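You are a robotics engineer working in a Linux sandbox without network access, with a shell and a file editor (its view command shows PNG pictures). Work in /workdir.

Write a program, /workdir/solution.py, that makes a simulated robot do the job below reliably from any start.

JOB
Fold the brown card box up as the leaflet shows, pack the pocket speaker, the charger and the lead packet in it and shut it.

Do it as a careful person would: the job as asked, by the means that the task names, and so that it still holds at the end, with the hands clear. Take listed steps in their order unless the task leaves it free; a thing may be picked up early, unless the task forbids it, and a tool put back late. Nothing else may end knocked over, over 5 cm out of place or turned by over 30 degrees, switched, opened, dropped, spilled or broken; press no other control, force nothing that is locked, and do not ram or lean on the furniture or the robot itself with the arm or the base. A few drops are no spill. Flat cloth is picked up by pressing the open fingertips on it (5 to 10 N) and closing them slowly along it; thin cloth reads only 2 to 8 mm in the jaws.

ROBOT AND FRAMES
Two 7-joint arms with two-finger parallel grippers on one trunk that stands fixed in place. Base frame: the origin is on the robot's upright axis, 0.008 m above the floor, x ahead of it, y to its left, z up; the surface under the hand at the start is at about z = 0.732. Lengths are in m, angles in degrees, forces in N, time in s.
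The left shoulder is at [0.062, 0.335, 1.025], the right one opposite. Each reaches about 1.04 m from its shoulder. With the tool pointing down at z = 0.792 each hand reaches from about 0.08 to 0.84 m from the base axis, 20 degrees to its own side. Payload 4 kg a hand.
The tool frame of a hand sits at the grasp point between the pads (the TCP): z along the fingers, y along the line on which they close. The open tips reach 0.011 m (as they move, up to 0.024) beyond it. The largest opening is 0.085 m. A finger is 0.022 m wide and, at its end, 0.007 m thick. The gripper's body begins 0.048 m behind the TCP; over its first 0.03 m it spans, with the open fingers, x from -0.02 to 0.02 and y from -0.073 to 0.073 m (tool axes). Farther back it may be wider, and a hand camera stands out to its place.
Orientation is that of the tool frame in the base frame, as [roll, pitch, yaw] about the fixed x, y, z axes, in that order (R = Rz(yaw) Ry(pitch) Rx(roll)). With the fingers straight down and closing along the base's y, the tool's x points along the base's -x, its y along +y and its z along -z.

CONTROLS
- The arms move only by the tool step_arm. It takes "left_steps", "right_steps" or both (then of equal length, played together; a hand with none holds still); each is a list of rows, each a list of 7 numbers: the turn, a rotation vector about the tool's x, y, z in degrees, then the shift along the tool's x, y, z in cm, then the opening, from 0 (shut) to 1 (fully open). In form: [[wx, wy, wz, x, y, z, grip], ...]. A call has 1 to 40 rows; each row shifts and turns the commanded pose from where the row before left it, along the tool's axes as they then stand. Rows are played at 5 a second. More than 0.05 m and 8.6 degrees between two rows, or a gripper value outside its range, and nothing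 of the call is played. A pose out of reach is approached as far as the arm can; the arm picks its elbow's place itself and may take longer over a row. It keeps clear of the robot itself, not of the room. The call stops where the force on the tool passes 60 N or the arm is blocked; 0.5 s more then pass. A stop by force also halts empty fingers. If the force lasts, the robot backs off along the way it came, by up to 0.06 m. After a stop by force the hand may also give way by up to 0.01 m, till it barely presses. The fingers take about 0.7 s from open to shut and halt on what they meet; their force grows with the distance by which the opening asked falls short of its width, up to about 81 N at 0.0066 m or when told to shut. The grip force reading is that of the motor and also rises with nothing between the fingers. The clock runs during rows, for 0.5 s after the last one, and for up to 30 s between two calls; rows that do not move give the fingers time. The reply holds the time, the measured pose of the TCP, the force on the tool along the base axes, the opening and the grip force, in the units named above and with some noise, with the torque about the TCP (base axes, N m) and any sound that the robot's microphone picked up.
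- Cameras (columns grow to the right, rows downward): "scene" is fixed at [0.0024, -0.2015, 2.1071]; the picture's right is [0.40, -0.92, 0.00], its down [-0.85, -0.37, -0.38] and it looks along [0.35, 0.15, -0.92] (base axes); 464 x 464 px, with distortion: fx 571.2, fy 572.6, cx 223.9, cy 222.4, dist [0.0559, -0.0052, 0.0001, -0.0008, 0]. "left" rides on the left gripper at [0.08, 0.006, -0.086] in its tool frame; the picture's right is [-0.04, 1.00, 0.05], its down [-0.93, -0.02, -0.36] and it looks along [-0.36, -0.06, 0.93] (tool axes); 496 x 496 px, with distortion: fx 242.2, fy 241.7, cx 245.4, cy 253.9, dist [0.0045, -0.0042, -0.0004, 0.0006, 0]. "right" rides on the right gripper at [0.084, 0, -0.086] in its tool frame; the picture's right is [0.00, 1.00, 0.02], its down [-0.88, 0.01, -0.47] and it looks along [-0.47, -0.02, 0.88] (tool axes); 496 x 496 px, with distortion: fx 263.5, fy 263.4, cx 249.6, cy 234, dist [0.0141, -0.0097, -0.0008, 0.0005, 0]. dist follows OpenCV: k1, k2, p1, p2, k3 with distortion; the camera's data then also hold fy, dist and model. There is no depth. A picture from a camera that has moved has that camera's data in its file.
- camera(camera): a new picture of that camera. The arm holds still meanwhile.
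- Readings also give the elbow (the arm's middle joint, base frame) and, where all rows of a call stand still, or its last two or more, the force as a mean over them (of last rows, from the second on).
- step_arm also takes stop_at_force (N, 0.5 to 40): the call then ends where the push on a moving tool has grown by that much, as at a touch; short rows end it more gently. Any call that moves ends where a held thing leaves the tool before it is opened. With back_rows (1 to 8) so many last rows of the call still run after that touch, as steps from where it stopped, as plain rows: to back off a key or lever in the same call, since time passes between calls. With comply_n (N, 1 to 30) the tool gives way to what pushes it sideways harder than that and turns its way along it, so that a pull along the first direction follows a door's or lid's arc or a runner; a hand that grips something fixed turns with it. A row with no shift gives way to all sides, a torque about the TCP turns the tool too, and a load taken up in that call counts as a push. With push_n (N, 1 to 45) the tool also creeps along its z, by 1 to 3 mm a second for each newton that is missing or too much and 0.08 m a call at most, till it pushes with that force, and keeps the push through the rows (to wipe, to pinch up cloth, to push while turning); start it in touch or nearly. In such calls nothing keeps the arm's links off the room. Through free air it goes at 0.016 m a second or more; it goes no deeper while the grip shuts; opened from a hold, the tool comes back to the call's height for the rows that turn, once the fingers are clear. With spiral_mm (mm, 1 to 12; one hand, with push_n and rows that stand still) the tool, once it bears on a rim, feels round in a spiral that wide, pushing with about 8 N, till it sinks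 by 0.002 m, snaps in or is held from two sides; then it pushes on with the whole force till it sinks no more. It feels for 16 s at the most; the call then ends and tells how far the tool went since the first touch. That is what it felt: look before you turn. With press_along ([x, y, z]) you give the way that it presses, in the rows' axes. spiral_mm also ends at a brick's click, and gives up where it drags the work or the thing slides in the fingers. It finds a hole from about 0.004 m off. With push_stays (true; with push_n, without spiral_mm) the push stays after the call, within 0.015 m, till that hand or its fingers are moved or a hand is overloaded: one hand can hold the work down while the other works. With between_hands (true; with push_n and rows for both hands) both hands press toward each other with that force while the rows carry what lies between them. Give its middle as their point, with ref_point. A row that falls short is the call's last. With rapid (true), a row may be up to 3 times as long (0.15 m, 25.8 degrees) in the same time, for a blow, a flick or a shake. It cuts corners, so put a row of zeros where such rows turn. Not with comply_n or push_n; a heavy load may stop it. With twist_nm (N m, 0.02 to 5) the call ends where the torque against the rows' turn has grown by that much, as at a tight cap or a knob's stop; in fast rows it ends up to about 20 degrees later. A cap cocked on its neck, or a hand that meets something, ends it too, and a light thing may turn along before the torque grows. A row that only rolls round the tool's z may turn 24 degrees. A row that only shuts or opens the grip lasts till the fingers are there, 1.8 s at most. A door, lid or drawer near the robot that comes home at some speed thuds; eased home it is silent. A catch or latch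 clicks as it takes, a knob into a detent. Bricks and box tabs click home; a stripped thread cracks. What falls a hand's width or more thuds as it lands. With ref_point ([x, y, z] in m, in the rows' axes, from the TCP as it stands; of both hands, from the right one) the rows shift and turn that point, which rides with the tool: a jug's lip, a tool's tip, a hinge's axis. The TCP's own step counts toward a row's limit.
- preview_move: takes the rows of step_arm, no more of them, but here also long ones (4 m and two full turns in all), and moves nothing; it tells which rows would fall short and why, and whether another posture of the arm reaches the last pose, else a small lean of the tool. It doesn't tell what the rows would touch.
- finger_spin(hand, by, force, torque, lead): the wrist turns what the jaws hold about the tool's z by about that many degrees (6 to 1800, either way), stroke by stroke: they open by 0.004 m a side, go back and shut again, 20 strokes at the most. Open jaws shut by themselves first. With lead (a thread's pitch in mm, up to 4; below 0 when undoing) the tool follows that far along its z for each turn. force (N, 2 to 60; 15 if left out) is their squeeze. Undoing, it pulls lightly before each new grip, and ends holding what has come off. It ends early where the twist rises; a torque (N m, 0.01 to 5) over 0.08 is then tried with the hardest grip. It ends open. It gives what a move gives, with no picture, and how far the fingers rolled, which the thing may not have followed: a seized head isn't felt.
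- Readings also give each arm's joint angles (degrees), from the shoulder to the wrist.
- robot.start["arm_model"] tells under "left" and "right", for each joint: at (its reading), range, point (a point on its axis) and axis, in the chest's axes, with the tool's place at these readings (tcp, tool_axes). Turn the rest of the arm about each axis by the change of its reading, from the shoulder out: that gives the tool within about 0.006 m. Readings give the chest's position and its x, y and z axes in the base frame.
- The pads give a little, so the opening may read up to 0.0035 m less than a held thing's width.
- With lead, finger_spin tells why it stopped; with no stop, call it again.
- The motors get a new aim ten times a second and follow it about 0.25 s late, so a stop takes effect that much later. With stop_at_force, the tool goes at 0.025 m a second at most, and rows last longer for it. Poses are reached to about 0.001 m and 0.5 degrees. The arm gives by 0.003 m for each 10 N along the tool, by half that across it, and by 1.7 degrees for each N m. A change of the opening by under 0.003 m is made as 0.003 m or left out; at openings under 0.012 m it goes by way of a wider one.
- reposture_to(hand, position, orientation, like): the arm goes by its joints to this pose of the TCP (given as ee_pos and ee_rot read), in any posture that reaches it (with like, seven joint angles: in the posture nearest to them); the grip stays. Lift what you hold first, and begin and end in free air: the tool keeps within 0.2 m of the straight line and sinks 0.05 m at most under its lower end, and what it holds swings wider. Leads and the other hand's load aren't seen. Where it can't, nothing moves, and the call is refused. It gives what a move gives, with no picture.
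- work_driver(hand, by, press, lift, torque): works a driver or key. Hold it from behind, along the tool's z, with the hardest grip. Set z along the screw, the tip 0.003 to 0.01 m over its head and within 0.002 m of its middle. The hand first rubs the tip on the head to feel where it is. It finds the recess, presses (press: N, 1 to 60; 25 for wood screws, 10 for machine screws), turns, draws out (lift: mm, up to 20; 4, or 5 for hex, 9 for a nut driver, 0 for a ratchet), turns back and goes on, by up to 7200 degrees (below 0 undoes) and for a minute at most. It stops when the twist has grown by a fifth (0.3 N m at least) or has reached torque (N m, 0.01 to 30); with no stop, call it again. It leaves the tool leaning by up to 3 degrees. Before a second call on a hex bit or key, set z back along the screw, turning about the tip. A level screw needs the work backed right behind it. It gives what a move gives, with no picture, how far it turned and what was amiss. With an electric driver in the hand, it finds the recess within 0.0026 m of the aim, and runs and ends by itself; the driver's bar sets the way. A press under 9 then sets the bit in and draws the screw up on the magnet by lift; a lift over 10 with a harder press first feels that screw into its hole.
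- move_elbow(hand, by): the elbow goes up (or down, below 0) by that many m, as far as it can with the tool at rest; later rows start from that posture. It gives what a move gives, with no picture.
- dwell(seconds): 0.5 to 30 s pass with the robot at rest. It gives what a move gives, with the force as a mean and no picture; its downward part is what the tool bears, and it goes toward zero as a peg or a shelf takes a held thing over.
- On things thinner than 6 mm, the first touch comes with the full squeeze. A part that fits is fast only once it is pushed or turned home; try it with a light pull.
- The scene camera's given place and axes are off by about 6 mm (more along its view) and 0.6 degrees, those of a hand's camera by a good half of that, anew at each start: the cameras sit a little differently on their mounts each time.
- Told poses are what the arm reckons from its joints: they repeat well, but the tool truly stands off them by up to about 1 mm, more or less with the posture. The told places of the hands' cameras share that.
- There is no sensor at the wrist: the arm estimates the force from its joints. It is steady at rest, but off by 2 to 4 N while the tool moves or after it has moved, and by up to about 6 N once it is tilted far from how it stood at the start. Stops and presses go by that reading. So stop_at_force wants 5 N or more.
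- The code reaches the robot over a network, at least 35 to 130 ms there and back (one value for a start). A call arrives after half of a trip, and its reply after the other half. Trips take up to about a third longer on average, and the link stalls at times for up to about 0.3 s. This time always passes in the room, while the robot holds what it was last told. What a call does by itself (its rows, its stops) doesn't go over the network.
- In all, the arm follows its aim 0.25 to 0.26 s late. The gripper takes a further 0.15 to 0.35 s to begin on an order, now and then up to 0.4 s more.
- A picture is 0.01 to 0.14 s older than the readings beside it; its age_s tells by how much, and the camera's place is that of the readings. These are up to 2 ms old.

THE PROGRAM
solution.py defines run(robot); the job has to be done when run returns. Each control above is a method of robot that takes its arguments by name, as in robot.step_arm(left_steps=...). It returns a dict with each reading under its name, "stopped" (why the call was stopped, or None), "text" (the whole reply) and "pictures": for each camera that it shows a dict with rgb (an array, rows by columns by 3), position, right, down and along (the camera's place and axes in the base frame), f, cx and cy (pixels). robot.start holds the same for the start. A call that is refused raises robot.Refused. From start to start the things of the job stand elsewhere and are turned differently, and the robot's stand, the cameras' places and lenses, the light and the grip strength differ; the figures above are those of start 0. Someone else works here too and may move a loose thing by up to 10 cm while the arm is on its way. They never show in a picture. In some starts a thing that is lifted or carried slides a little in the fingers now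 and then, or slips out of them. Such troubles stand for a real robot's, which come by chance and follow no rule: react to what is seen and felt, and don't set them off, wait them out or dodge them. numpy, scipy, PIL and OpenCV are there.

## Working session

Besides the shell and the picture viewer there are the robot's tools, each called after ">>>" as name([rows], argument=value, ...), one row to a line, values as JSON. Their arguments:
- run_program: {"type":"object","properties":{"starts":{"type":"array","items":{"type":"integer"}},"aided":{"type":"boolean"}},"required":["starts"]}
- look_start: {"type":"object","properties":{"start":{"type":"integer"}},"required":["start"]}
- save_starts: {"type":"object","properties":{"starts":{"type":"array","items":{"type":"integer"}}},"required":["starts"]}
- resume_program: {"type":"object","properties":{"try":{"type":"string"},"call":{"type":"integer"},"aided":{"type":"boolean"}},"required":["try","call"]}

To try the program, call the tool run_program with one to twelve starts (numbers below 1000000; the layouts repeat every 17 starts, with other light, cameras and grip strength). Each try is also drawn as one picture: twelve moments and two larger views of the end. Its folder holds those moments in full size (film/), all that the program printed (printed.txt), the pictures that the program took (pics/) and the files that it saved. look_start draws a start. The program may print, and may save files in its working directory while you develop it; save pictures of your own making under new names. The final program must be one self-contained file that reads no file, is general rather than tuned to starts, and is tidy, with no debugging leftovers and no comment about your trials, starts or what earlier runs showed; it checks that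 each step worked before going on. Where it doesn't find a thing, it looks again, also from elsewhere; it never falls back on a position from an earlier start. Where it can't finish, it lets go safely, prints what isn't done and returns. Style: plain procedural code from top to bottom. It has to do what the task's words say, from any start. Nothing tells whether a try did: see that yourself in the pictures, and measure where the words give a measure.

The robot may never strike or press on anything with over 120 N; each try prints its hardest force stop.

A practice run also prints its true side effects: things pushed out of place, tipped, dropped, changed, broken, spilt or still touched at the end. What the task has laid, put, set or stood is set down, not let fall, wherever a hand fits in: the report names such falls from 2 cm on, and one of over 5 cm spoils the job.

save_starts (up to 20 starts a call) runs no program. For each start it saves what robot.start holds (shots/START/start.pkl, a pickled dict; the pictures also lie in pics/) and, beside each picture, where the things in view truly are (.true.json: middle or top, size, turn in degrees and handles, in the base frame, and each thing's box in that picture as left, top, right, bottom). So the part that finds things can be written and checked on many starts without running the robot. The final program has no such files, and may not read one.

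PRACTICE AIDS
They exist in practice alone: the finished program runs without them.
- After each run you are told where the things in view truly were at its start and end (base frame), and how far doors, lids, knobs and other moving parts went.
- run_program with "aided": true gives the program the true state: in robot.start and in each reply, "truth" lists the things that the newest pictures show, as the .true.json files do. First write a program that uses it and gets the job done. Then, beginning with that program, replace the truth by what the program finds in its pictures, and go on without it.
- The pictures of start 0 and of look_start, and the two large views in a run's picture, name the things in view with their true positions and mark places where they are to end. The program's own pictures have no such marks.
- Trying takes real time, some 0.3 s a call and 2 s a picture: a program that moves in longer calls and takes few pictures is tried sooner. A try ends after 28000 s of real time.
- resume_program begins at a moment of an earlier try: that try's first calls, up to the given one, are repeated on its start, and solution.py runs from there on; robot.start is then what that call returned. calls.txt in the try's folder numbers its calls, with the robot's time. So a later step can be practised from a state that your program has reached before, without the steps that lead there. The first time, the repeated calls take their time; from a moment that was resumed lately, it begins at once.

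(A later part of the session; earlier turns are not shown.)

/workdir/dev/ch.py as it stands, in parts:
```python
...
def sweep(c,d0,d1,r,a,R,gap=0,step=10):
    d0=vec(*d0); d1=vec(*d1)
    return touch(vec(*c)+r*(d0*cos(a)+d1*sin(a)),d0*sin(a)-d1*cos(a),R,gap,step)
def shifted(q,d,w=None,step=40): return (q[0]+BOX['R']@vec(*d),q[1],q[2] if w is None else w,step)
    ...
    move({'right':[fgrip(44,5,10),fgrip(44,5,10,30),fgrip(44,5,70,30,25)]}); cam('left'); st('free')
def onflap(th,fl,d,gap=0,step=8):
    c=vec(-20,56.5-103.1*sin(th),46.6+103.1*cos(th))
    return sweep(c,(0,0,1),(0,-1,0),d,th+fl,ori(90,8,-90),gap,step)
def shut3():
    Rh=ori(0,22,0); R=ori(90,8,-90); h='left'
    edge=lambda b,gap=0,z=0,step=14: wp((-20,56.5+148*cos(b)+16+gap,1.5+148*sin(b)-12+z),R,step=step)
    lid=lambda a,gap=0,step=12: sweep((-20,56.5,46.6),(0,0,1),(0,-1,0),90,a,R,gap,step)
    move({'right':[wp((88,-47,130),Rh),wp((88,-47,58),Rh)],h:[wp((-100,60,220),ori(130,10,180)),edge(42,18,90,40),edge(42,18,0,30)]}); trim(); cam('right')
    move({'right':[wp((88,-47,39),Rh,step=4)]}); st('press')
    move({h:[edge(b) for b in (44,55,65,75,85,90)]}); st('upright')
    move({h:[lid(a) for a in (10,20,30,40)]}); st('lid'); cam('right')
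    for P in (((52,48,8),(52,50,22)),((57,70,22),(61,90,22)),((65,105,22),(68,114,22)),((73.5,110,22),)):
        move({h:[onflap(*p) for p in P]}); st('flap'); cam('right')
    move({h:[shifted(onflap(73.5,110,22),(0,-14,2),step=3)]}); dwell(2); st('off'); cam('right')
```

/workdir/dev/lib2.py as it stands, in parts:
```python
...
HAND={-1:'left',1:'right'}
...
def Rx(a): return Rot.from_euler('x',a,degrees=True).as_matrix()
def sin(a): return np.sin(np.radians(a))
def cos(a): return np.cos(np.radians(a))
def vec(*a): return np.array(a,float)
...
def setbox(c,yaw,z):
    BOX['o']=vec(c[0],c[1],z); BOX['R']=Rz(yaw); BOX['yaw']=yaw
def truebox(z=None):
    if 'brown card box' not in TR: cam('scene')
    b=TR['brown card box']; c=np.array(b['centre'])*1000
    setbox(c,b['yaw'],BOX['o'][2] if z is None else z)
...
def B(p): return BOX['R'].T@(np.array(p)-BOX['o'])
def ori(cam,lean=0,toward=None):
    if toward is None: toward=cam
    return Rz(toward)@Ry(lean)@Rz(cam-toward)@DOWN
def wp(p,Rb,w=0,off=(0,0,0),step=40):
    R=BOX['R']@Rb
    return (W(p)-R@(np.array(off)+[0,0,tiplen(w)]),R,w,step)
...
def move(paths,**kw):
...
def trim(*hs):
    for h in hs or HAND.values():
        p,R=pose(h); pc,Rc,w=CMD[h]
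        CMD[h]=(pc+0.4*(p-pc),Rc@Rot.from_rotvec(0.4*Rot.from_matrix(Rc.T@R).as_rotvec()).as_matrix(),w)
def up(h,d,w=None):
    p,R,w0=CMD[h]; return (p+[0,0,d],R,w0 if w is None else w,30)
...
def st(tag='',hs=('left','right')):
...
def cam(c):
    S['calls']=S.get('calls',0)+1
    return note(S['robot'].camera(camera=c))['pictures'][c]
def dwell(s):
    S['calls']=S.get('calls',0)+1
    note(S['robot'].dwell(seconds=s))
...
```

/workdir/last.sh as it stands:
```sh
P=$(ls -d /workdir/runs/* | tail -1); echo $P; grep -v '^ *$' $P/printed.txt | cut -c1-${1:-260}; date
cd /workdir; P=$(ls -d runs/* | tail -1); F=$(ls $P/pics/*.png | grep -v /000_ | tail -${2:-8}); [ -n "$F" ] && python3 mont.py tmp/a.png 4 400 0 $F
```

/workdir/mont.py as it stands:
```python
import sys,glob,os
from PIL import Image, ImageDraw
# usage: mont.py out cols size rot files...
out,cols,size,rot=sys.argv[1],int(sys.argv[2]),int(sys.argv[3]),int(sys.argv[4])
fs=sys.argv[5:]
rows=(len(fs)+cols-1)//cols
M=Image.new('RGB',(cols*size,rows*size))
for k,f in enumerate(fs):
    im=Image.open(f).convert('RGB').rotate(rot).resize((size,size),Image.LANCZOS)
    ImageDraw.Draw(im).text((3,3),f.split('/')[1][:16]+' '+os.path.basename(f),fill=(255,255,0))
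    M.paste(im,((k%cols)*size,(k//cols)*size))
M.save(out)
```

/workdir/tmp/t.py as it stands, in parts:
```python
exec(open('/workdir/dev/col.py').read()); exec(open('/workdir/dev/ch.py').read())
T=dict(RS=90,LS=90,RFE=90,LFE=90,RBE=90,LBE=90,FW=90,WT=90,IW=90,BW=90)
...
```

View /workdir/tmp/a.png

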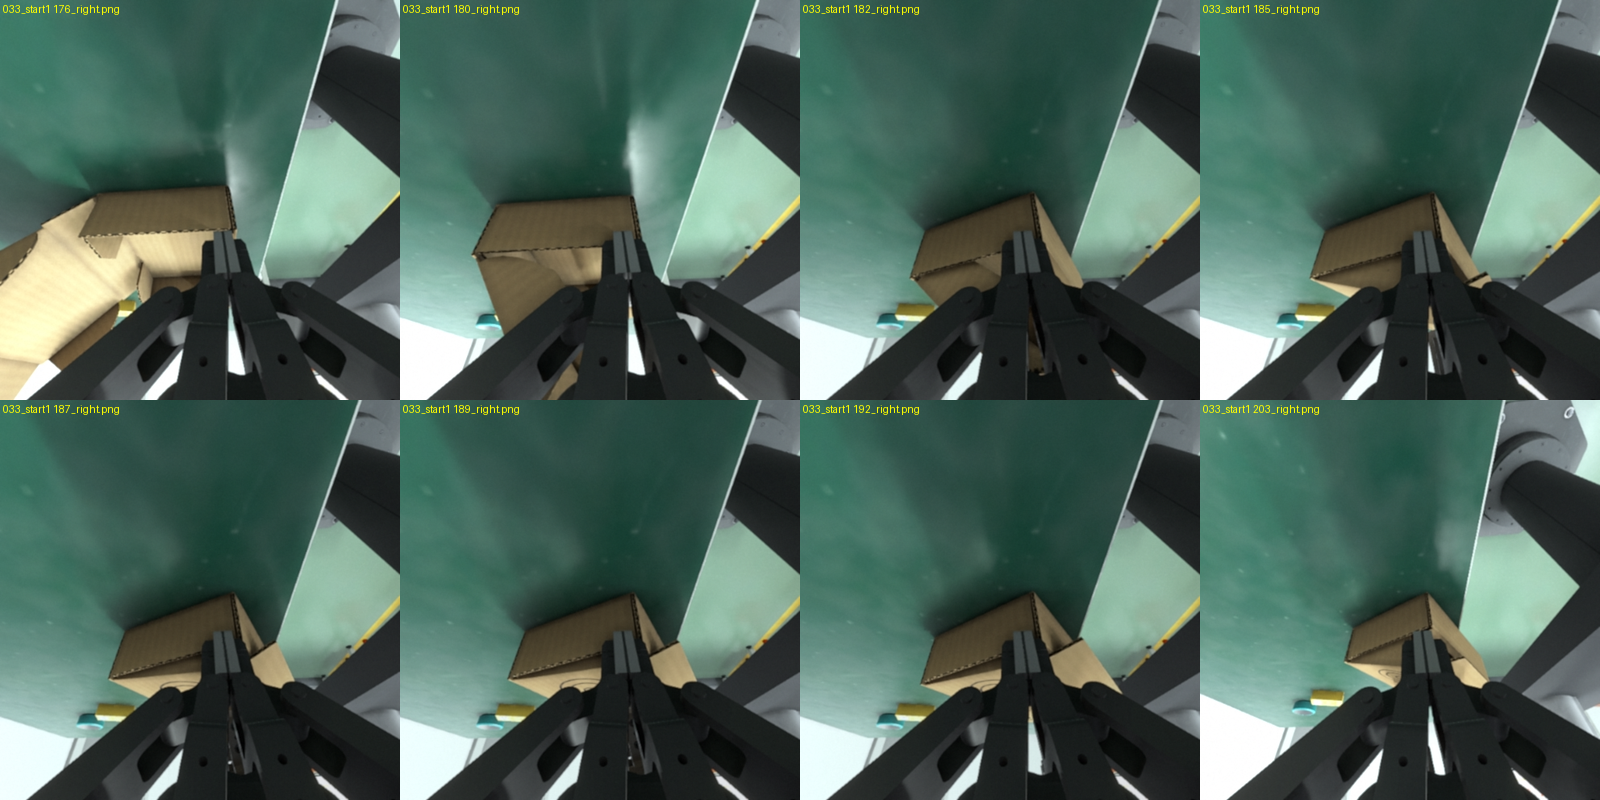

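```bash
cd /workdir; python3 - <<'E'
s=open('dev/ch.py').read()
s=s[:s.index('def onflap')]+'''def onflap(th,fl,d,gap=0,step=8):
    c=vec(25,58-103.1*sin(th),46.6+103.1*cos(th))
    return sweep(c,(0,0,1),(0,-1,0),d,th+fl,Rx(8)@ori(90,28,0),gap,step)
def shut3():
    Rh=ori(0,22,0); R=ori(180,20,180); h='left'
    edge=lambda b,gap=0,z=0,step=14: wp((0,56.5+148*cos(b)+13+gap,1.5+148*sin(b)-15+z),R,step=step)
    lid=lambda a,gap=0,step=12,s=84: sweep((-10,56.5,46.6),(0,0,1),(0,-1,0),s,a,R,gap,step)
    move({'right':[wp((88,-47,130),Rh),wp((88,-47,58),Rh)],h:[wp((-100,60,220),ori(150,10,180)),edge(42,18,90,40),edge(42,18,0,30)]}); trim(); cam('right')
    move({'right':[wp((88,-47,39),Rh,step=4)]}); st('press')
    move({h:[edge(b) for b in (44,55,65,75,85,90)]}); st('upright')
    move({h:[lid(a) for a in (10,20,30,40,50,57)]}); st('lid')
    move({'right':[wp((98,-50,68),Rh,step=8),wp((110,-75,105),ori(45,25,0)),onflap(57,40,25,14,30)]}); cam('right'); st('over'); truebox(); trim('right')
    move({'right':[onflap(57,48,25,0,4),onflap(59,60,25,0,4)]}); st('taken')
    back=lambda y,z,step=30: wp((10,y+11,z),R,step=step)
    move({h:[lid(57,15),back(70,110),back(70,34),back(57,34,4)]}); st('stop'); cam('right')
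    for P in (((60,75,25),(62,90,25)),((65,105,25),(67,116,25)),((73,112,25),)):
        move({'right':[onflap(*p) for p in P]}); st('flap'); cam('right')
    move({h:[back(70,34,6),back(70,110),lid(70,25,30,70),lid(75,0,5,70)]}); st('top')
    move({'right':[shifted(onflap(73,112,25),(0,-20,3),step=4),shifted(onflap(73,112,25),(80,-20,40))]}); st('off')
    for a in (80,85,90,94):
        move({h:[lid(a,0,5,70)]}); st('lid')
    dwell(4); st('home'); cam('right')
    for k in range(4):
        move({'left':[up('left',5)]}); dwell(1); st('lift',['left'])
    for k in range(3): dwell(5); st('later',[])
    cam('right')
'''
open('dev/ch.py','w').write(s)
E
cat dev/lib2.py dev/ch.py > solution.py; cat >> solution.py <<'E'
def main():
    setbox((477,12),-87,748.7); cam('scene'); truebox()
    shut3()
E
```

```text
(no output)
```

>>> resume_program(try="032_start1", call=133, aided=true)

```text
start 1: the program ran to its end; ended at 351 s after 37 calls; force stops 0; side effects: speaker box on the floor; picture: runs/034_start1/film.png
truly, at the start (base frame, m): brown card box middle [0.501, -0.023, 0.75], turned -72.0 degrees; pocket speaker middle [0.687, 0.281, 0.759], turned -144.0 degrees; brown card box inside top [0.503, -0.022, 0.752], turned -72.0 degrees; charger middle [0.509, -0.279, 0.759], turned -149.0 degrees; lead packet middle [0.613, 0.22, 0.759], turned 75.0 degrees; brown card box right front ear middle [0.457, -0.152, 0.75], turned to -0.0 degrees (shut 90.0, open 0.0); brown card box right side middle [0.535, -0.127, 0.75], turned to 0.0 degrees (shut 90.0, open 0.0); brown card box right back ear middle [0.609, -0.102, 0.75], turned to 0.0 degrees (shut 90.0, open 0.0); brown card box front wall middle [0.426, -0.047, 0.75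], turned to -0.0 degrees (shut 90.0, open 0.0); brown card box wall top middle [0.401, -0.055, 0.75], turned to -0.0 degrees (shut 90.0, open 0.0); brown card box inner wall middle [0.377, -0.063, 0.75], turned to -0.0 degrees (shut 90.0, open 0.0); brown card box back wall middle [0.576, 0.001, 0.75], turned to -0.0 degrees (shut 90.0, open 0.0); brown card box right lid wing middle [0.679, -0.068, 0.75], turned to 0.0 degrees (shut 90.0, open 0.0); leaflet middle [0.766, -0.371, 0.882], turned -87.0 degrees; brown card box lid middle [0.647, 0.024, 0.75], turned to -0.0 degrees (shut 90.0, open 0.0); brown card box left back ear middle [0.542, 0.105, 0.75], turned to 0.0 degrees (shut 90.0, open 0.0)
truly, at the end (base frame, m): brown card box middle [0.504, -0.252, 0.01], turned -114.0 degrees; charger middle [0.509, -0.279, 0.759], turned -149.0 degrees; lead packet middle [0.613, 0.22, 0.759], turned 75.0 degrees; leaflet middle [0.766, -0.371, 0.882], turned -87.0 degrees
truly, parts that move: brown card box right front ear turns from 90 (shut) to 0 (open) degrees: -0 at the start, -0 to -0 on the way, -0 at the end; brown card box right side turns from 90 (shut) to 0 (open) degrees: 0 at the start, 0 to 88.8 on the way, 88.7 at the end; brown card box right back ear turns from 90 (shut) to 0 (open) degrees: 0 at the start, 0 to 90.5 on the way, 90.3 at the end; brown card box front wall turns from 90 (shut) to 0 (open) degrees: -0 at the start, -0 to 89.4 on the way, 89.4 at the end; brown card box wall top turns from 90 (shut) to 0 (open) degrees: -0 at the start, -0 to 80.7 on the way, 80.7 at the end; brown card box inner wall turns from 90 (shut) to 0 (open) degrees: -0 at the start, -0 to 98.2 on the way, 98.2 at the end; brown card box back wall turns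 from 90 (shut) to 0 (open) degrees: -0 at the start, -0 to 90.6 on the way, 45.3 at the end; brown card box right lid wing turns from 90 (shut) to 0 (open) degrees: 0 at the start, 0 to 89.1 on the way, 84.6 at the end
```

```bash
cd /workdir; bash last.sh 260 8; tail -1 $(ls -d runs/* | tail -1)/calls.txt
```

```text
/workdir/runs/034_start1
  4  283.5 press      L[0.0 197.5 86.6] e[-0.1 0.1 -0.9] F[-1.8 -1.3 0.9] w0.0/62 R[88.9 -46.8 48.2] e[-0.9 -0.1 -9.2] F[2.4 -6.5 23.7] w0.0/68 | RS89 RBE90 LBE90 FW89 WT81 IW98 BW36 RW89 LW92 FL39 box[4.3 -14.2 1.3] -85.0 t0
  5  286.4 upright    L[2.4 71.9 145.6] e[-2.3 -2.1 -11.0] F[0.9 4.2 15.5] w0.0/62 R[88.8 -46.8 48.2] e[-0.8 -0.1 -9.2] F[2.3 -6.2 23.1] w0.0/67 | RS89 RBE90 LBE90 FW89 WT81 IW98 BW73 LID15 RW89 LW92 FL22 box[4.3 -14.2 1.3] -85.0 t0
  6  289.2 lid        L[-0.9 -4.4 96.9] e[0.5 -1.4 -1.3] F[-2.5 3.1 2.9] w0.0/62 R[88.7 -46.6 48.2] e[-0.7 -0.2 -9.2] F[2.3 -6.4 23.7] w0.0/68 | RS89 RBE90 LBE90 FW89 WT81 IW98 BW91 LID47 RW89 LW92 FL30 box[3.2 -15.2 1.3] -85.0 t0
  8  293.0 over       L[-0.5 -6.1 95.2] e[0.1 0.2 0.4] F[-2.0 -1.9 0.6] w0.0/63 R[19.3 -54.5 117.1] e[-0.5 0.0 0.4] F[0.8 -0.4 1.6] w0.0/62 | RS89 RBE90 LBE90 FW89 WT81 IW98 BW45 LID22 RW85 LW92 FL33 box[62.4 -147.5 -4.7] -32.0 t9
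   >> ['heard: thud']
  9  301.4 taken      L[79.6 132.7 95.2] e[0.3 -0.0 0.4] F[-1.5 -0.8 -1.3] w0.0/63 R[19.7 -64.6 90.1] e[-0.1 0.9 -0.5] F[-0.2 -1.4 4.5] w0.0/62 |  box[251.7 -72.6 -738.7] -114.0 t0
 10  306.8 stop       L[10.5 68.5 34.0] e[-0.4 -0.5 -0.0] F[-2.4 1.8 1.7] w0.0/62 R[19.7 -64.5 90.2] e[-0.1 0.8 -0.6] F[-1.3 -0.6 3.7] w0.0/62 |  box[251.7 -72.6 -738.7] -114.0 t0
 12  308.2 flap       L[10.3 68.6 33.8] e[-0.2 -0.6 0.2] F[-2.3 1.8 1.7] w0.0/63 R[21.2 -58.5 73.3] e[-0.5 0.8 -0.2] F[-1.8 0.1 3.5] w0.0/62 |  box[251.7 -72.6 -738.7] -114.0 t0
 14  309.4 flap       L[10.3 68.6 33.8] e[-0.2 -0.6 0.2] F[-2.4 1.8 1.7] w0.0/62 R[24.0 -49.1 59.0] e[-0.7 1.1 0.0] F[-1.1 0.5 3.4] w0.0/63 |  box[251.7 -72.6 -738.7] -114.0 t0
 16  310.4 flap       L[10.3 68.6 33.8] e[-0.2 -0.6 0.2] F[-2.4 1.8 1.6] w0.0/63 R[23.5 -51.7 48.7] e[0.1 0.9 -0.0] F[-1.2 -2.4 3.8] w0.0/62 |  box[251.7 -72.6 -738.7] -114.0 t0
 18  314.4 top        L[0.4 -6.4 69.1] e[-0.4 -0.5 1.0] F[-2.4 -1.0 2.2] w0.0/63 R[23.8 -51.6 49.0] e[-0.2 0.9 -0.3] F[-1.7 -2.6 2.9] w0.0/62 |  box[251.7 -72.6 -738.7] -114.0 t0
 19  316.7 off        L[0.4 -6.8 69.6] e[-0.3 -0.2 0.5] F[-2.5 -1.0 2.0] w0.0/62 R[104.0 -71.7 90.0] e[-0.3 1.0 -1.3] F[-2.4 -2.2 2.5] w0.0/62 |  box[251.7 -72.6 -738.7] -114.0 t0
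 20  317.7 lid        L[0.4 -9.9 63.9] e[-0.3 0.3 0.4] F[-1.7 2.3 2.0] w0.0/62 R[103.7 -71.6 89.7] e[-0.0 0.9 -1.0] F[-2.2 -2.0 2.5] w0.0/62 |  box[251.7 -72.6 -738.7] -114.0 t0
 21  318.6 lid        L[0.2 -12.2 57.9] e[-0.1 0.5 0.3] F[-2.6 0.7 1.5] w0.0/63 R[103.7 -71.6 89.7] e[-0.0 0.9 -1.0] F[-2.1 -2.0 2.5] w0.0/62 |  box[251.7 -72.6 -738.7] -114.0 t0
 22  319.6 lid        L[0.5 -13.4 50.7] e[-0.3 -0.0 1.1] F[-2.4 -0.1 1.3] w0.0/62 R[103.7 -71.6 89.6] e[-0.0 0.9 -0.9] F[-2.1 -2.0 2.5] w0.0/62 |  box[251.7 -72.6 -738.7] -114.0 t0
 23  320.4 lid        L[0.5 -14.8 46.7] e[-0.4 0.3 0.5] F[0.1 -1.3 4.1] w0.0/62 R[103.7 -71.6 89.6] e[-0.0 0.9 -0.9] F[-2.1 -2.0 2.5] w0.0/62 |  box[251.7 -72.6 -738.7] -114.0 t0
 24  324.9 home       L[0.4 -14.9 46.6] e[-0.3 0.4 0.6] F[-0.3 -0.2 3.3] w0.0/63 R[103.7 -71.6 89.6] e[-0.0 0.9 -0.9] F[-2.1 -2.0 2.5] w0.0/62 |  box[251.7 -72.6 -738.7] -114.0 t0
 27  327.3 lift       L[0.7 -14.2 51.3] e[-0.6 -0.4 0.9] F[-2.9 0.8 0.4] w0.0/62 |  box[251.7 -72.6 -738.7] -114.0 t0
 29  329.6 lift       L[0.2 -14.5 56.4] e[-0.0 -0.0 0.8] F[-0.3 -0.8 -1.2] w0.0/62 |  box[251.7 -72.6 -738.7] -114.0 t0
 31  331.9 lift       L[0.1 -14.9 61.7] e[0.1 0.4 0.5] F[-0.6 -0.4 -2.3] w0.0/62 |  box[251.7 -72.6 -738.7] -114.0 t0
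 33  334.2 lift       L[0.5 -14.8 66.3] e[-0.3 0.3 0.9] F[-3.8 -0.3 -2.1] w0.0/62 |  box[251.7 -72.6 -738.7] -114.0 t0
 34  339.7 later      |  box[251.7 -72.6 -738.7] -114.0 t0
 35  345.3 later      |  box[251.7 -72.6 -738.7] -114.0 t0
 36  350.9 later      |  box[251.7 -72.6 -738.7] -114.0 t0
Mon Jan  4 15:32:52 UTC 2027
170 350.9 s camera
```

View /workdir/tmp/a.png

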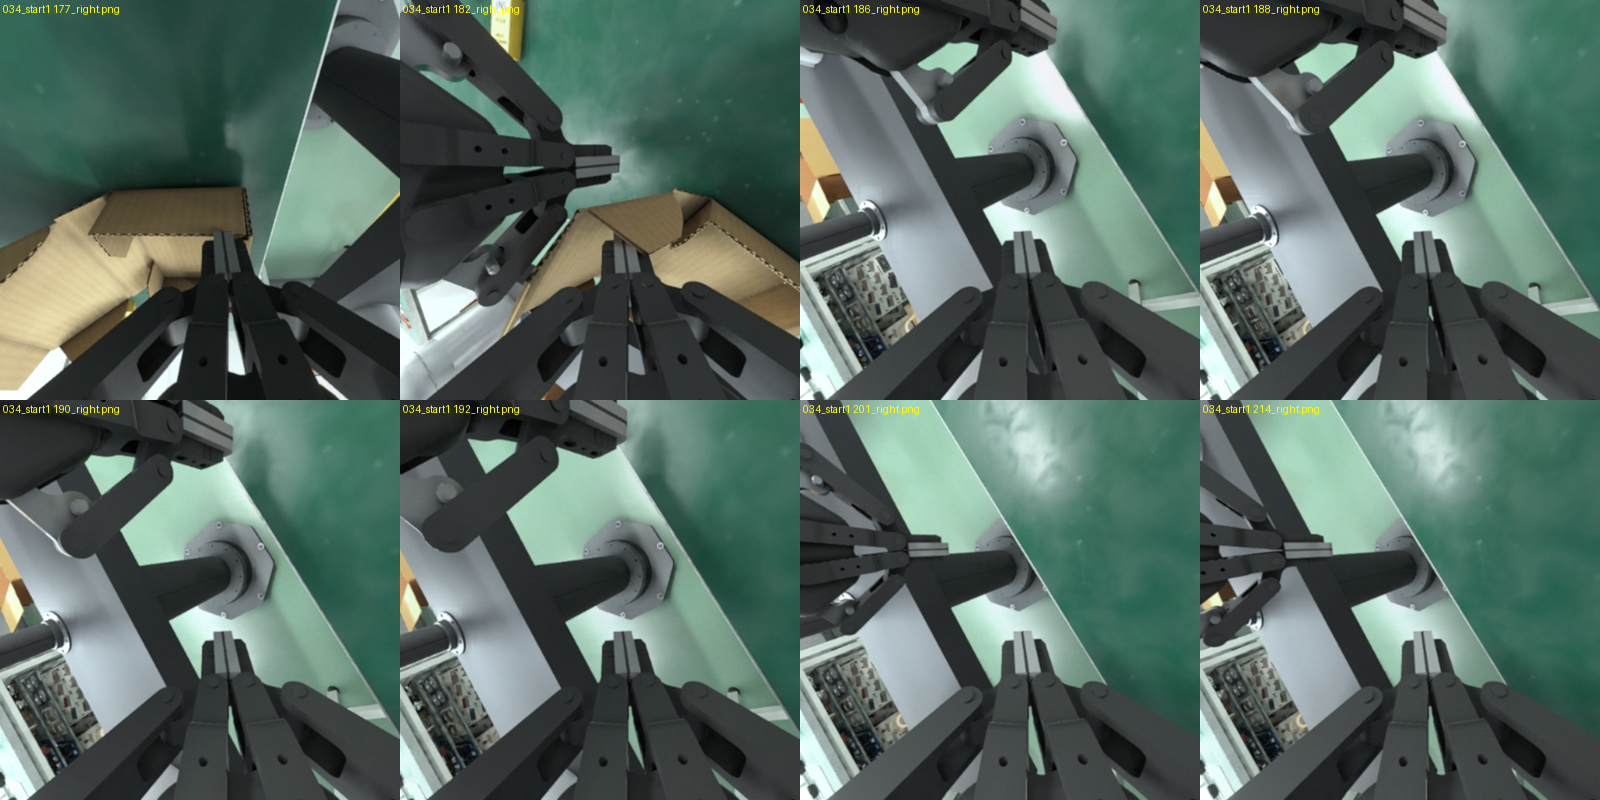

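```bash
cd /workdir; cat >> dev/ch.py <<'E'
def pack(name,x,y,az,under):
    cam('scene'); t=TR[name]; c=B(np.array(t['centre'])*1000); size=np.array(t['size'])*1000; print(name,size)
    s=1 if c[0]>0 else -1; h=HAND[s]
    a=t['yaw']-BOX['yaw'] if 'speaker' not in name else 90
    a=(a-(90-s*30)+90)%180-90+(90-s*30)
    if s>0: az-=180
    w=size[1]; z=7
    move({h:[wp((c[0],c[1],130),ori(a),85),wp((c[0],c[1],60),ori(a),85)]}); cam(h); trim(h)
    move({h:[wp((c[0],c[1],z),ori(a),w+14,step=25),wp((c[0],c[1],z),ori(a),w-under)]}); dwell(0.5); st('grip',[h])
    g=w-under
    move({h:[wp((c[0],c[1],80),ori(a),g),wp((s*170,0,90),ori(az),g),wp((x,y,80),ori(az),g),wp((x,y,z+3.5),ori(az),g,step=15)]}); st('set',[h])
    move({h:[wp((x,y,z+3.5),ori(az),w+4),wp((x,y,90),ori(az),w+4,step=20),wp((s*170,0,150),ori(az),w+4)]}); cam(h); st('left',[h])
E
cat dev/lib2.py dev/ch.py > solution.py; cat >> solution.py <<'E'
def main():
    setbox((477,12),-87,748.7); cam('scene'); truebox()
    move({'right':[wp((200,30,200),ori(0),85)],'left':[wp((-200,-30,200),ori(180),85)]})
    pack('pocket speaker',-43,8,150,4); pack('lead packet',8,10,180,8); pack('charger',50,3,180,4)
E
```

```text
(no output)
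```

>>> resume_program(try="032_start1", call=133, aided=true)

```text
start 1: the program ran to its end; ended at 323 s after 26 calls; force stops 0; side effects: none; picture: runs/035_start1/film.png
truly, at the start (base frame, m): brown card box middle [0.501, -0.023, 0.75], turned -72.0 degrees; pocket speaker middle [0.687, 0.281, 0.759], turned -144.0 degrees; brown card box inside top [0.503, -0.022, 0.752], turned -72.0 degrees; charger middle [0.509, -0.279, 0.759], turned -149.0 degrees; lead packet middle [0.613, 0.22, 0.759], turned 75.0 degrees; brown card box right front ear middle [0.457, -0.152, 0.75], turned to -0.0 degrees (shut 90.0, open 0.0); brown card box right side middle [0.535, -0.127, 0.75], turned to 0.0 degrees (shut 90.0, open 0.0); brown card box right back ear middle [0.609, -0.102, 0.75], turned to 0.0 degrees (shut 90.0, open 0.0); brown card box front wall middle [0.426, -0.047, 0.75], turned to -0.0 degrees (shut 90.0, open 0.0); brown card box wall top middle [0.401, -0.055, 0.75], turned to -0.0 degrees (shut 90.0, open 0.0); brown card box inner wall middle [0.377, -0.063, 0.75], turned to -0.0 degrees (shut 90.0, open 0.0); brown card box back wall middle [0.576, 0.001, 0.75], turned to -0.0 degrees (shut 90.0, open 0.0); brown card box right lid wing middle [0.679, -0.068, 0.75], turned to 0.0 degrees (shut 90.0, open 0.0); leaflet middle [0.766, -0.371, 0.882], turned -87.0 degrees; brown card box lid middle [0.647, 0.024, 0.75], turned to -0.0 degrees (shut 90.0, open 0.0); brown card box left back ear middle [0.542, 0.105, 0.75], turned to 0.0 degrees (shut 90.0, open 0.0)
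truly, at the end (base frame, m): brown card box middle [0.473, 0.013, 0.75], turned -87.0 degrees; pocket speaker middle [0.478, 0.055, 0.762], turned -85.0 degrees; brown card box inside top [0.475, 0.014, 0.752], turned -87.0 degrees; charger middle [0.478, -0.038, 0.762], turned 94.0 degrees; lead packet middle [0.482, 0.008, 0.762], turned 93.0 degrees; brown card box left side middle [0.469, 0.1, 0.773], turned to 90.7 degrees (shut 90.0, open 0.0); brown card box right side middle [0.478, -0.073, 0.773], turned to 88.8 degrees (shut 90.0, open 0.0); brown card box left lid wing middle [0.588, 0.101, 0.829], turned to 92.5 degrees (shut 90.0, open 0.0); brown card box right lid wing middle [0.597, -0.063, 0.829], turned to 89.1 degrees (shut 90.0, open 0.0); brown card box left back ear middle [0.523, 0.077, 0.773], turned to 90.4 degrees (shut 90.0, open 0.0); brown card box right back ear middle [0.529, -0.045, 0.773], turned to 90.5 degrees (shut 90.0, open 0.0); brown card box wall top middle [0.42, 0.011, 0.796], turned to 80.7 degrees (shut 90.0, open 0.0); brown card box inner wall middle [0.424, 0.011, 0.774], turned to 98.2 degrees (shut 90.0, open 0.0); brown card box front wall middle [0.417, 0.011, 0.773], turned to 89.4 degrees (shut 90.0, open 0.0); brown card box lid middle [0.602, 0.02, 0.815], turned to 0.6 degrees (shut 90.0, open 0.0); brown card box back wall middle [0.547, 0.017, 0.765], turned to 41.7 degrees (shut 90.0, open 0.0)
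truly, parts that move: brown card box right front ear turns from 90 (shut) to 0 (open) degrees: -0 at the start, -0 to -0 on the way, -0 at the end; brown card box right side turns from 90 (shut) to 0 (open) degrees: 0 at the start, 0 to 88.8 on the way, 88.8 at the end; brown card box right back ear turns from 90 (shut) to 0 (open) degrees: 0 at the start, 0 to 90.5 on the way, 90.5 at the end; brown card box front wall turns from 90 (shut) to 0 (open) degrees: -0 at the start, -0 to 89.4 on the way, 89.4 at the end; brown card box wall top turns from 90 (shut) to 0 (open) degrees: -0 at the start, -0 to 80.7 on the way, 80.7 at the end; brown card box inner wall turns from 90 (shut) to 0 (open) degrees: -0 at the start, -0 to 98.2 on the way, 98.2 at the end; brown card box back wall turns from 90 (shut) to 0 (open) degrees: -0 at the start, -0 to 41.8 on the way, 41.7 at the end; brown card box right lid wing turns from 90 (shut) to 0 (open) degrees: 0 at the start, 0 to 89.1 on the way, 89.1 at the end
```

```bash
cd /workdir; bash last.sh 260 8; tail -1 $(ls -d runs/* | tail -1)/calls.txt
```

```text
/workdir/runs/035_start1
pocket speaker [51. 51. 20.]
  7  286.6 grip       L[-256.2 228.6 7.6] e[-0.2 -0.9 -0.1] F[-0.7 -1.8 0.1] w49.9/19 | RS89 LS91 RBE90 LBE90 WT81 IW98 BW42 LID1 RW89 LW92 FL40 box[0.0 0.0 1.3] -87.0 t0
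  8  291.0 set        L[-42.2 7.5 10.2] e[-0.8 0.6 0.8] F[-1.4 -1.1 0.1] w49.9/19 | RS89 LS91 RBE90 LBE90 FW89 WT81 IW98 BW42 LID1 RW89 LW92 box[0.0 0.0 1.3] -87.0 t0
 10  293.5 left       L[-169.8 -0.5 149.5] e[-0.1 0.5 0.5] F[-0.8 -1.0 -0.2] w55.0/0 | RS89 LS91 RBE90 LBE90 FW89 WT81 IW98 BW42 LID1 RW89 LW92 box[0.0 0.0 1.3] -87.0 t0
lead packet [36. 64. 19.]
 15  299.4 grip       L[-198.9 150.4 7.6] e[-0.4 0.2 0.2] F[-1.7 -1.0 0.9] w59.5/20 | RS89 LS91 RBE90 LBE90 WT81 IW98 BW42 LID1 RW89 LW92 FL40 box[0.0 0.0 1.3] -87.0 t0
 16  303.2 set        L[7.8 10.6 10.7] e[0.2 -0.6 0.6] F[0.2 -2.8 1.4] w59.5/20 | RS89 LS91 RBE90 LBE90 FW89 WT81 IW98 BW42 LID1 RW89 LW92 box[0.0 0.0 1.3] -87.0 t0
 18  306.5 left       L[-169.9 0.4 149.3] e[-0.1 -0.4 0.9] F[0.6 0.1 0.2] w68.5/0 | RS89 LS91 RBE90 LBE90 FW89 WT81 IW98 BW42 LID1 RW89 LW92 box[0.0 0.0 1.3] -87.0 t0
charger [34. 45. 21.]
 23  313.0 grip       R[293.6 21.5 7.3] e[-0.1 -0.9 0.4] F[-2.9 0.3 2.5] w45.4/30 | RS89 LS91 RBE90 LBE90 FW89 WT81 IW98 BW42 LID1 RW89 LW92 box[0.0 0.0 1.3] -87.0 t0
 24  319.5 set        R[51.2 3.0 11.6] e[-1.2 -0.0 -0.4] F[-0.9 -1.7 1.6] w45.4/30 | RS89 LS91 RBE90 LBE90 FW89 WT81 IW98 BW42 LID1 RW89 LW92 box[0.0 0.0 1.3] -87.0 t0
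 26  322.6 left       R[170.1 -0.2 150.1] e[-0.1 0.2 -0.1] F[-0.9 -0.9 0.2] w49.3/0 | RS89 LS91 RBE90 LBE90 FW89 WT81 IW98 BW42 LID1 RW89 LW92 box[0.0 0.0 1.3] -87.0 t0
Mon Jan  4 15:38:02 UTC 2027
159 322.7 s camera
```

View /workdir/tmp/a.png

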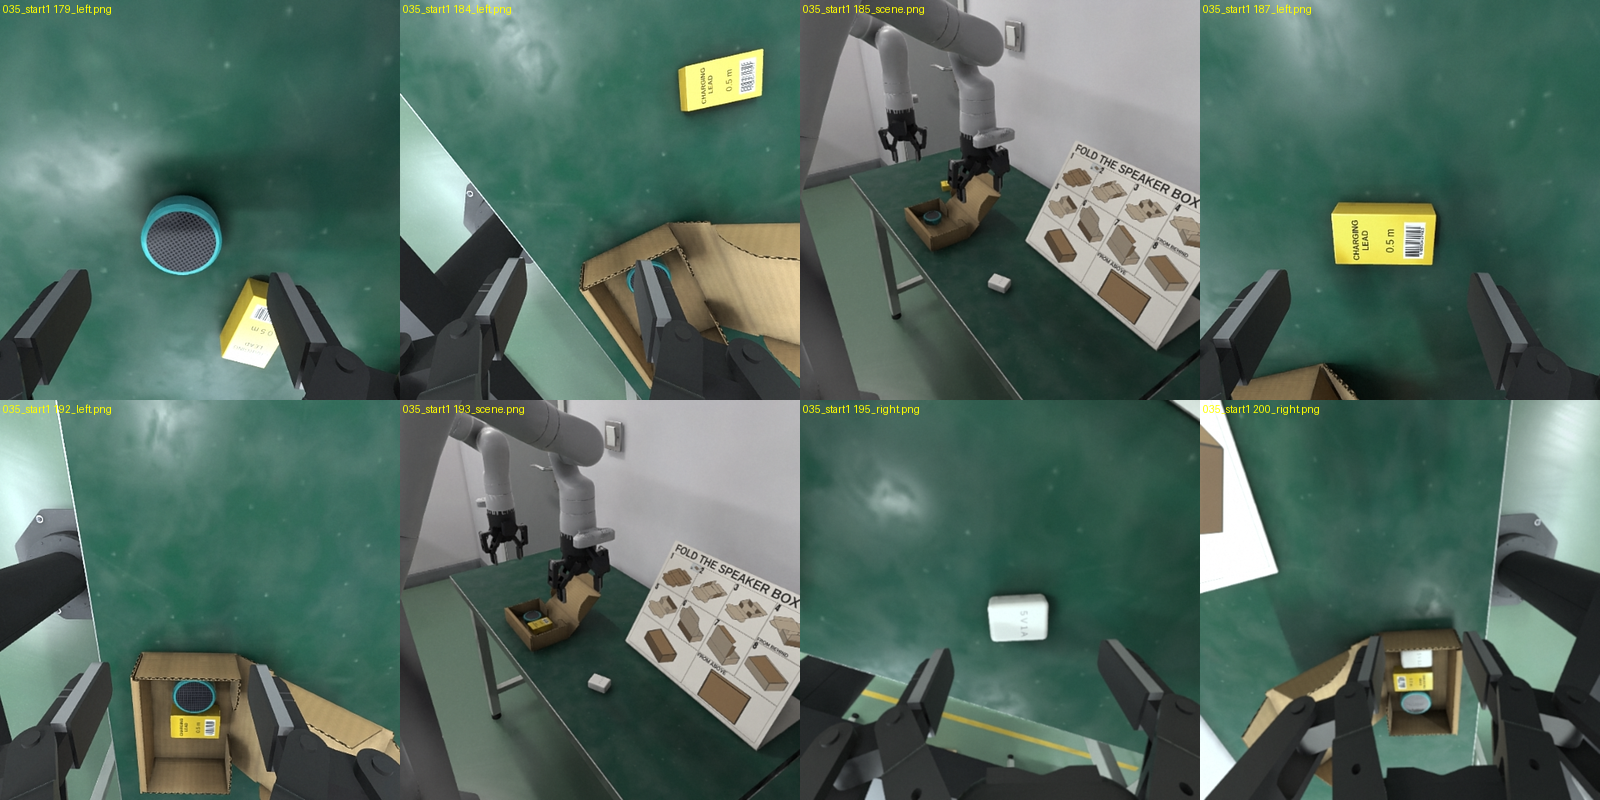

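```bash
cd /workdir; python3 - <<'E'
s=open('dev/ch.py').read()
i=s.index('def shut3'); j=s.index('def pack')
s=s[:i]+s[j:]+'''def shut3():
    Rh=ori(0,22,0); R=ori(90,20,180); h='left'
    edge=lambda b,gap=0,z=0,step=14: wp((0,56.5+148*cos(b)+13+gap,1.5+148*sin(b)-22+z),R,step=step)
    lid=lambda a,gap=0,step=12,s=80: sweep((0,56.5,46.6),(0,0,1),(0,-1,0),s,min(a,75),R,gap,step) if a<=75 else wp((0,56.5-s*sin(a)+11,49.5+s*cos(a)+gap),R,step=step)
    move({'right':[wp((88,-47,130),Rh),wp((88,-47,58),Rh)],h:[wp((-100,60,220),ori(130,10,180)),edge(42,18,100,40),edge(42,18,5,30)]}); trim(); cam('right')
    move({'right':[wp((88,-47,39),Rh,step=4)]}); st('press')
    move({h:[edge(b) for b in (44,55,65,75,85,90)]}); st('upright')
    move({h:[lid(a) for a in (10,20,30,40,50,60,68)]}); st('lid')
    move({'right':[wp((98,-50,68),Rh,step=8),wp((110,-75,100),ori(45,25,0)),onflap(67,40,25,14,30)]}); cam('right'); st('over'); truebox(); trim('right')
    move({'right':[onflap(67,48,25,0,4),onflap(68,55,25,0,4)]}); st('taken')
    back=lambda y,z,step=30: wp((15,y+11,z),R,step=step)
    move({h:[lid(68,15),back(70,100),back(70,34),back(57,34,4)]}); st('stop'); cam('right')
    for P in (((66,75,25),(64,90,25)),((65,105,25),(67,116,25)),((73,112,25),)):
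        move({'right':[onflap(*p) for p in P]}); st('flap'); cam('right')
    move({h:[back(70,34,6),back(70,100),lid(70,20,30),lid(75,0,5)]}); st('top')
    move({'right':[shifted(onflap(73,112,25),(0,-20,3),step=4),shifted(onflap(73,112,25),(80,-20,40))]}); st('off')
    for a in (80,85,90,94):
        move({h:[lid(a,0,5)]}); st('lid')
    dwell(4); st('home'); cam('right')
    for k in range(4):
        move({'left':[up('left',5)]}); dwell(1); st('lift',['left'])
    for k in range(3): dwell(5); st('later',[])
    cam('right')
'''
open('dev/ch.py','w').write(s)
E
cat dev/lib2.py dev/ch.py > solution.py; cat >> solution.py <<'E'
def main():
    setbox((477,12),-87,748.7); cam('scene'); truebox()
    shut3()
E
```

```text
(no output)
```

>>> resume_program(try="035_start1", call=159, aided=true)

```text
start 1: the program ran to its end; ended at 390 s after 37 calls; force stops 0; side effects: speaker box lid is still touched; picture: runs/036_start1/film.png
truly, at the start (base frame, m): brown card box middle [0.501, -0.023, 0.75], turned -72.0 degrees; pocket speaker middle [0.687, 0.281, 0.759], turned -144.0 degrees; brown card box inside top [0.503, -0.022, 0.752], turned -72.0 degrees; charger middle [0.509, -0.279, 0.759], turned -149.0 degrees; lead packet middle [0.613, 0.22, 0.759], turned 75.0 degrees; brown card box right front ear middle [0.457, -0.152, 0.75], turned to -0.0 degrees (shut 90.0, open 0.0); brown card box right side middle [0.535, -0.127, 0.75], turned to 0.0 degrees (shut 90.0, open 0.0); brown card box right back ear middle [0.609, -0.102, 0.75], turned to 0.0 degrees (shut 90.0, open 0.0); brown card box front wall middle [0.426, -0.047, 0.75], turned to -0.0 degrees (shut 90.0, open 0.0); brown card box wall top middle [0.401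, -0.055, 0.75], turned to -0.0 degrees (shut 90.0, open 0.0); brown card box inner wall middle [0.377, -0.063, 0.75], turned to -0.0 degrees (shut 90.0, open 0.0); brown card box back wall middle [0.576, 0.001, 0.75], turned to -0.0 degrees (shut 90.0, open 0.0); brown card box right lid wing middle [0.679, -0.068, 0.75], turned to 0.0 degrees (shut 90.0, open 0.0); leaflet middle [0.766, -0.371, 0.882], turned -87.0 degrees; brown card box lid middle [0.647, 0.024, 0.75], turned to -0.0 degrees (shut 90.0, open 0.0); brown card box left back ear middle [0.542, 0.105, 0.75], turned to 0.0 degrees (shut 90.0, open 0.0)
truly, at the end (base frame, m): brown card box middle [0.472, 0.014, 0.75], turned -87.0 degrees; brown card box inside top [0.474, 0.014, 0.752], turned -87.0 degrees; charger middle [0.477, -0.038, 0.762], turned 94.0 degrees; brown card box lid middle [0.48, 0.014, 0.804], turned to 84.0 degrees (shut 90.0, open 0.0); brown card box lid flap middle [0.412, 0.01, 0.815], turned to -2.4 degrees (shut 90.0, open 0.0); brown card box wall top middle [0.418, 0.01, 0.796], turned to 80.8 degrees (shut 90.0, open 0.0); brown card box inner wall middle [0.422, 0.011, 0.774], turned to 98.2 degrees (shut 90.0, open 0.0); brown card box front wall middle [0.415, 0.01, 0.773], turned to 89.4 degrees (shut 90.0, open 0.0); brown card box back wall middle [0.53, 0.017, 0.773], turned to 86.8 degrees (shut 90.0, open 0.0); brown card box left side middle [0.467, 0.1, 0.773], turned to 90.6 degrees (shut 90.0, open 0.0); brown card box left back ear middle [0.522, 0.077, 0.773], turned to 89.4 degrees (shut 90.0, open 0.0); brown card box right lid wing middle [0.48, -0.069, 0.788], turned to 88.4 degrees (shut 90.0, open 0.0); brown card box right back ear middle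 [0.529, -0.045, 0.773], turned to 89.3 degrees (shut 90.0, open 0.0); brown card box right side middle [0.477, -0.073, 0.773], turned to 89.0 degrees (shut 90.0, open 0.0); leaflet middle [0.766, -0.371, 0.882], turned -87.0 degrees
truly, parts that move: brown card box right front ear turns from 90 (shut) to 0 (open) degrees: -0 at the start, -0 to 89.6 on the way, 89.6 at the end; brown card box right side turns from 90 (shut) to 0 (open) degrees: 0 at the start, 0 to 89 on the way, 89 at the end; brown card box right back ear turns from 90 (shut) to 0 (open) degrees: 0 at the start, 0 to 90.5 on the way, 89.3 at the end; brown card box front wall turns from 90 (shut) to 0 (open) degrees: -0 at the start, -0 to 89.5 on the way, 89.4 at the end; brown card box wall top turns from 90 (shut) to 0 (open) degrees: -0 at the start, -0 to 80.8 on the way, 80.8 at the end; brown card box inner wall turns from 90 (shut) to 0 (open) degrees: -0 at the start, -0 to 98.2 on the way, 98.2 at the end; brown card box back wall turns from 90 (shut) to 0 (open) degrees: -0 at the start, -0 to 90.6 on the way, 86.8 at the end; brown card box right lid wing turns from 90 (shut) to 0 (open) degrees: 0 at the start, 0 to 89.1 on the way, 88.4 at the end
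```

```bash
cd /workdir; bash last.sh 260 8; tail -1 $(ls -d runs/* | tail -1)/calls.txt
```

```text
/workdir/runs/036_start1
  4  328.9 press      L[-0.3 197.0 85.0] e[0.2 0.4 -0.9] F[-0.9 -1.1 -0.4] w0.0/56 R[88.2 -47.0 46.3] e[-0.3 0.1 -7.2] F[2.4 -3.9 18.6] w0.0/68 | RS89 RBE90 LBE90 FW89 WT81 IW98 BW42 LID1 RW89 LW92 FL40 box[0.0 0.0 1.3] -87.0 t0
  5  332.6 upright    L[-0.3 69.8 127.8] e[0.3 -0.3 -0.3] F[-2.2 -1.0 0.6] w0.0/56 R[88.2 -46.9 46.3] e[-0.4 -0.0 -7.2] F[2.5 -3.9 19.3] w0.0/68 | RS89 RBE90 LBE90 FW89 WT81 IW98 BW87 LID6 RW89 LW92 FL40 box[-1.0 0.1 1.3] -87.0 t0
  6  335.8 lid        L[3.2 -5.7 79.1] e[1.1 -0.4 0.4] F[-1.2 1.7 4.3] w0.0/56 R[88.2 -46.9 46.3] e[-0.4 -0.0 -7.2] F[2.2 -3.7 19.0] w0.0/68 | RS89 LS91 LBE90 FW90 WT81 IW98 BW91 LID68 RW89 LW92 FL40 box[-1.0 0.1 1.3] -87.0 t0
  8  340.3 over       L[3.2 -5.6 79.3] e[1.1 -0.5 0.2] F[-1.3 1.2 4.7] w0.0/56 R[20.5 -72.7 96.9] e[-1.3 -0.2 -1.0] F[0.8 -1.8 3.4] w0.0/62 | LS91 RFE90 RBE90 LBE90 FW89 WT81 IW98 BW91 LID68 RW89 FL40 box[-1.0 0.1 1.3] -87.0 t0
  9  342.5 taken      L[4.1 -5.8 78.8] e[1.1 -0.4 0.7] F[-1.4 -0.4 2.9] w0.0/56 R[20.7 -70.8 73.1] e[-1.0 0.3 0.3] F[-0.4 -2.8 3.5] w0.0/62 | RS89 LS91 RFE90 LBE90 FW89 WT81 IW98 BW90 LID72 RW89 FL42 box[0.0 0.0 1.3] -87.0 t0
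 10  345.5 stop       L[14.1 69.4 33.6] e[0.9 -1.3 0.4] F[-0.1 1.5 -0.7] w0.0/68 R[20.7 -71.1 72.9] e[-0.9 0.6 0.5] F[-0.0 -2.8 3.7] w0.0/62 | RS89 RFE90 RBE90 LBE90 FW89 WT81 IW98 BW90 LID71 RW89 FL43 box[0.0 0.0 1.3] -87.0 t0
 12  346.5 flap       L[14.0 69.2 33.6] e[1.0 -1.1 0.4] F[-1.5 1.2 -0.8] w0.0/68 R[21.7 -59.1 69.0] e[-0.9 0.5 0.4] F[-0.4 -4.8 3.1] w0.0/62 | RS89 RBE90 LBE90 FW89 WT81 IW98 BW90 LID77 RW89 LW92 FL43 box[-0.1 -1.0 1.3] -87.0 t0
 14  348.3 flap       L[14.2 68.3 33.4] e[0.8 -0.3 0.6] F[0.0 -1.3 2.7] w0.0/68 R[23.8 -47.5 58.9] e[-0.5 -0.5 0.2] F[0.7 0.6 4.2] w0.0/62 | RS89 RBE90 LBE90 FW89 WT81 IW98 BW91 LID84 RW89 LW92 FL36 box[-0.1 -1.0 1.3] -87.0 t0
 16  349.3 flap       L[14.2 68.5 33.4] e[0.8 -0.5 0.6] F[0.2 -1.3 2.5] w0.0/56 R[23.4 -48.3 54.2] e[0.1 -2.1 -5.3] F[1.5 2.9 12.5] w0.0/62 | RS89 RFE90 RBE90 LBE90 FW89 WT81 IW98 BW90 LID87 RW89 FL16 box[-0.1 -1.0 1.3] -87.0 t0
 18  353.1 top        L[3.6 -10.2 69.4] e[0.8 -0.2 1.2] F[1.6 -2.2 1.1] w0.0/56 R[23.4 -48.7 54.0] e[0.1 -1.8 -5.1] F[1.5 2.5 12.6] w0.0/62 | RS89 LS91 RFE90 FW89 WT81 IW98 BW90 LID87 RW89 LW92 FL14 box[-0.1 -1.0 1.3] -87.0 t0
 19  355.6 off        L[3.7 -10.0 69.9] e[0.8 -0.5 0.7] F[1.2 -3.0 2.4] w0.0/55 R[103.3 -71.2 87.6] e[0.3 0.5 1.2] F[-1.0 -0.6 2.9] w0.0/62 | LS91 RFE90 LBE89 FW89 WT81 IW98 BW86 LID80 RW89 LW92 FL32 box[-0.1 -1.0 1.3] -87.0 t0
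 20  356.6 lid        L[-0.5 -11.3 62.2] e[0.6 -0.0 1.2] F[2.1 -2.2 3.2] w0.0/55 R[103.2 -71.1 87.7] e[0.4 0.4 1.1] F[-1.1 -0.8 2.9] w0.0/62 | LS91 RFE90 LBE89 FW89 WT81 IW98 BW87 LID85 RW89 LW92 FL32 box[-0.1 -1.0 1.3] -87.0 t0
 21  357.5 lid        L[-0.4 -11.8 56.4] e[0.5 -0.3 0.1] F[2.6 -1.2 5.5] w0.0/56 R[103.3 -71.1 87.7] e[0.3 0.4 1.1] F[-1.0 -0.6 2.9] w0.0/63 | LS91 RFE90 LBE89 FW89 WT81 IW98 BW87 LID88 RW89 LW92 FL29 box[-0.1 -1.0 1.3] -87.0 t0
 22  358.5 lid        L[-0.6 -12.1 52.9] e[0.7 -0.4 -3.4] F[-1.5 -3.8 11.9] w0.0/55 R[103.2 -71.2 87.7] e[0.4 0.5 1.1] F[-1.1 -0.6 2.8] w0.0/62 | LS91 RFE90 LBE89 FW89 WT81 IW98 BW87 LID90 RW89 LW92 FL13 box[-0.1 -1.0 1.3] -87.0 t0
 23  359.5 lid        L[-0.5 -12.1 51.6] e[0.6 -0.1 -7.6] F[-2.8 -6.5 18.5] w0.0/55 R[103.2 -71.3 87.8] e[0.4 0.6 1.0] F[-1.0 -0.7 2.9] w0.0/62 | LS91 RFE90 LBE89 FW89 WT81 IW98 BW87 LID91 RW89 LW92 FL-1 box[-0.1 -1.0 1.3] -87.0 t0
 24  364.0 home       L[-0.5 -12.1 50.1] e[0.6 -0.1 -6.1] F[-2.2 -6.2 16.7] w0.0/56 R[103.2 -71.3 87.8] e[0.4 0.6 1.0] F[-1.0 -0.6 2.9] w0.0/63 | LS91 RFE90 LBE89 FW89 WT81 IW98 BW87 LID92 RW88 LW92 FL-17 box[-0.1 -1.0 1.3] -87.0 t0
 27  366.4 lift       L[-0.5 -12.1 51.0] e[0.6 -0.1 -2.1] F[-0.7 -4.3 9.6] w0.0/56 | LS91 RFE90 RBE89 LBE89 FW89 WT81 IW98 BW87 LID92 RW88 FL-14 box[-0.1 -1.0 1.3] -87.0 t0
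 29  368.7 lift       L[-0.8 -12.1 52.8] e[0.8 -0.2 1.1] F[-1.2 -1.5 2.7] w0.0/56 | LS91 RFE90 RBE89 LBE89 FW89 WT81 IW98 BW87 LID91 RW88 FL-2 box[-0.1 -1.0 1.3] -87.0 t0
 31  371.2 lift       L[-0.8 -12.3 58.3] e[0.8 0.0 0.6] F[-1.7 -2.4 0.6] w0.0/56 | LS91 RFE90 RBE89 LBE89 FW89 WT81 IW98 BW87 LID87 RW88 FL-2 box[-0.1 -1.0 1.3] -87.0 t0
 33  373.5 lift       L[-1.0 -12.1 62.8] e[1.0 -0.2 1.1] F[-0.0 -0.8 0.0] w0.0/56 | LS91 RFE90 RBE89 LBE89 FW89 WT81 IW98 BW87 LID84 RW88 FL-2 box[-0.1 -1.0 1.3] -87.0 t0
 34  379.0 later      | LS91 RFE90 RBE89 LBE89 FW89 WT81 IW98 BW87 LID84 RW88 FL-2 box[-0.1 -1.0 1.3] -87.0 t0
 35  384.6 later      | LS91 RFE90 RBE89 LBE89 FW89 WT81 IW98 BW87 LID84 RW88 FL-2 box[-0.1 -1.0 1.3] -87.0 t0
 36  390.1 later      | LS91 RFE90 RBE89 LBE89 FW89 WT81 IW98 BW87 LID84 RW88 FL-2 box[-0.1 -1.0 1.3] -87.0 t0
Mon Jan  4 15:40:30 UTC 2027
196 390.2 s camera
```

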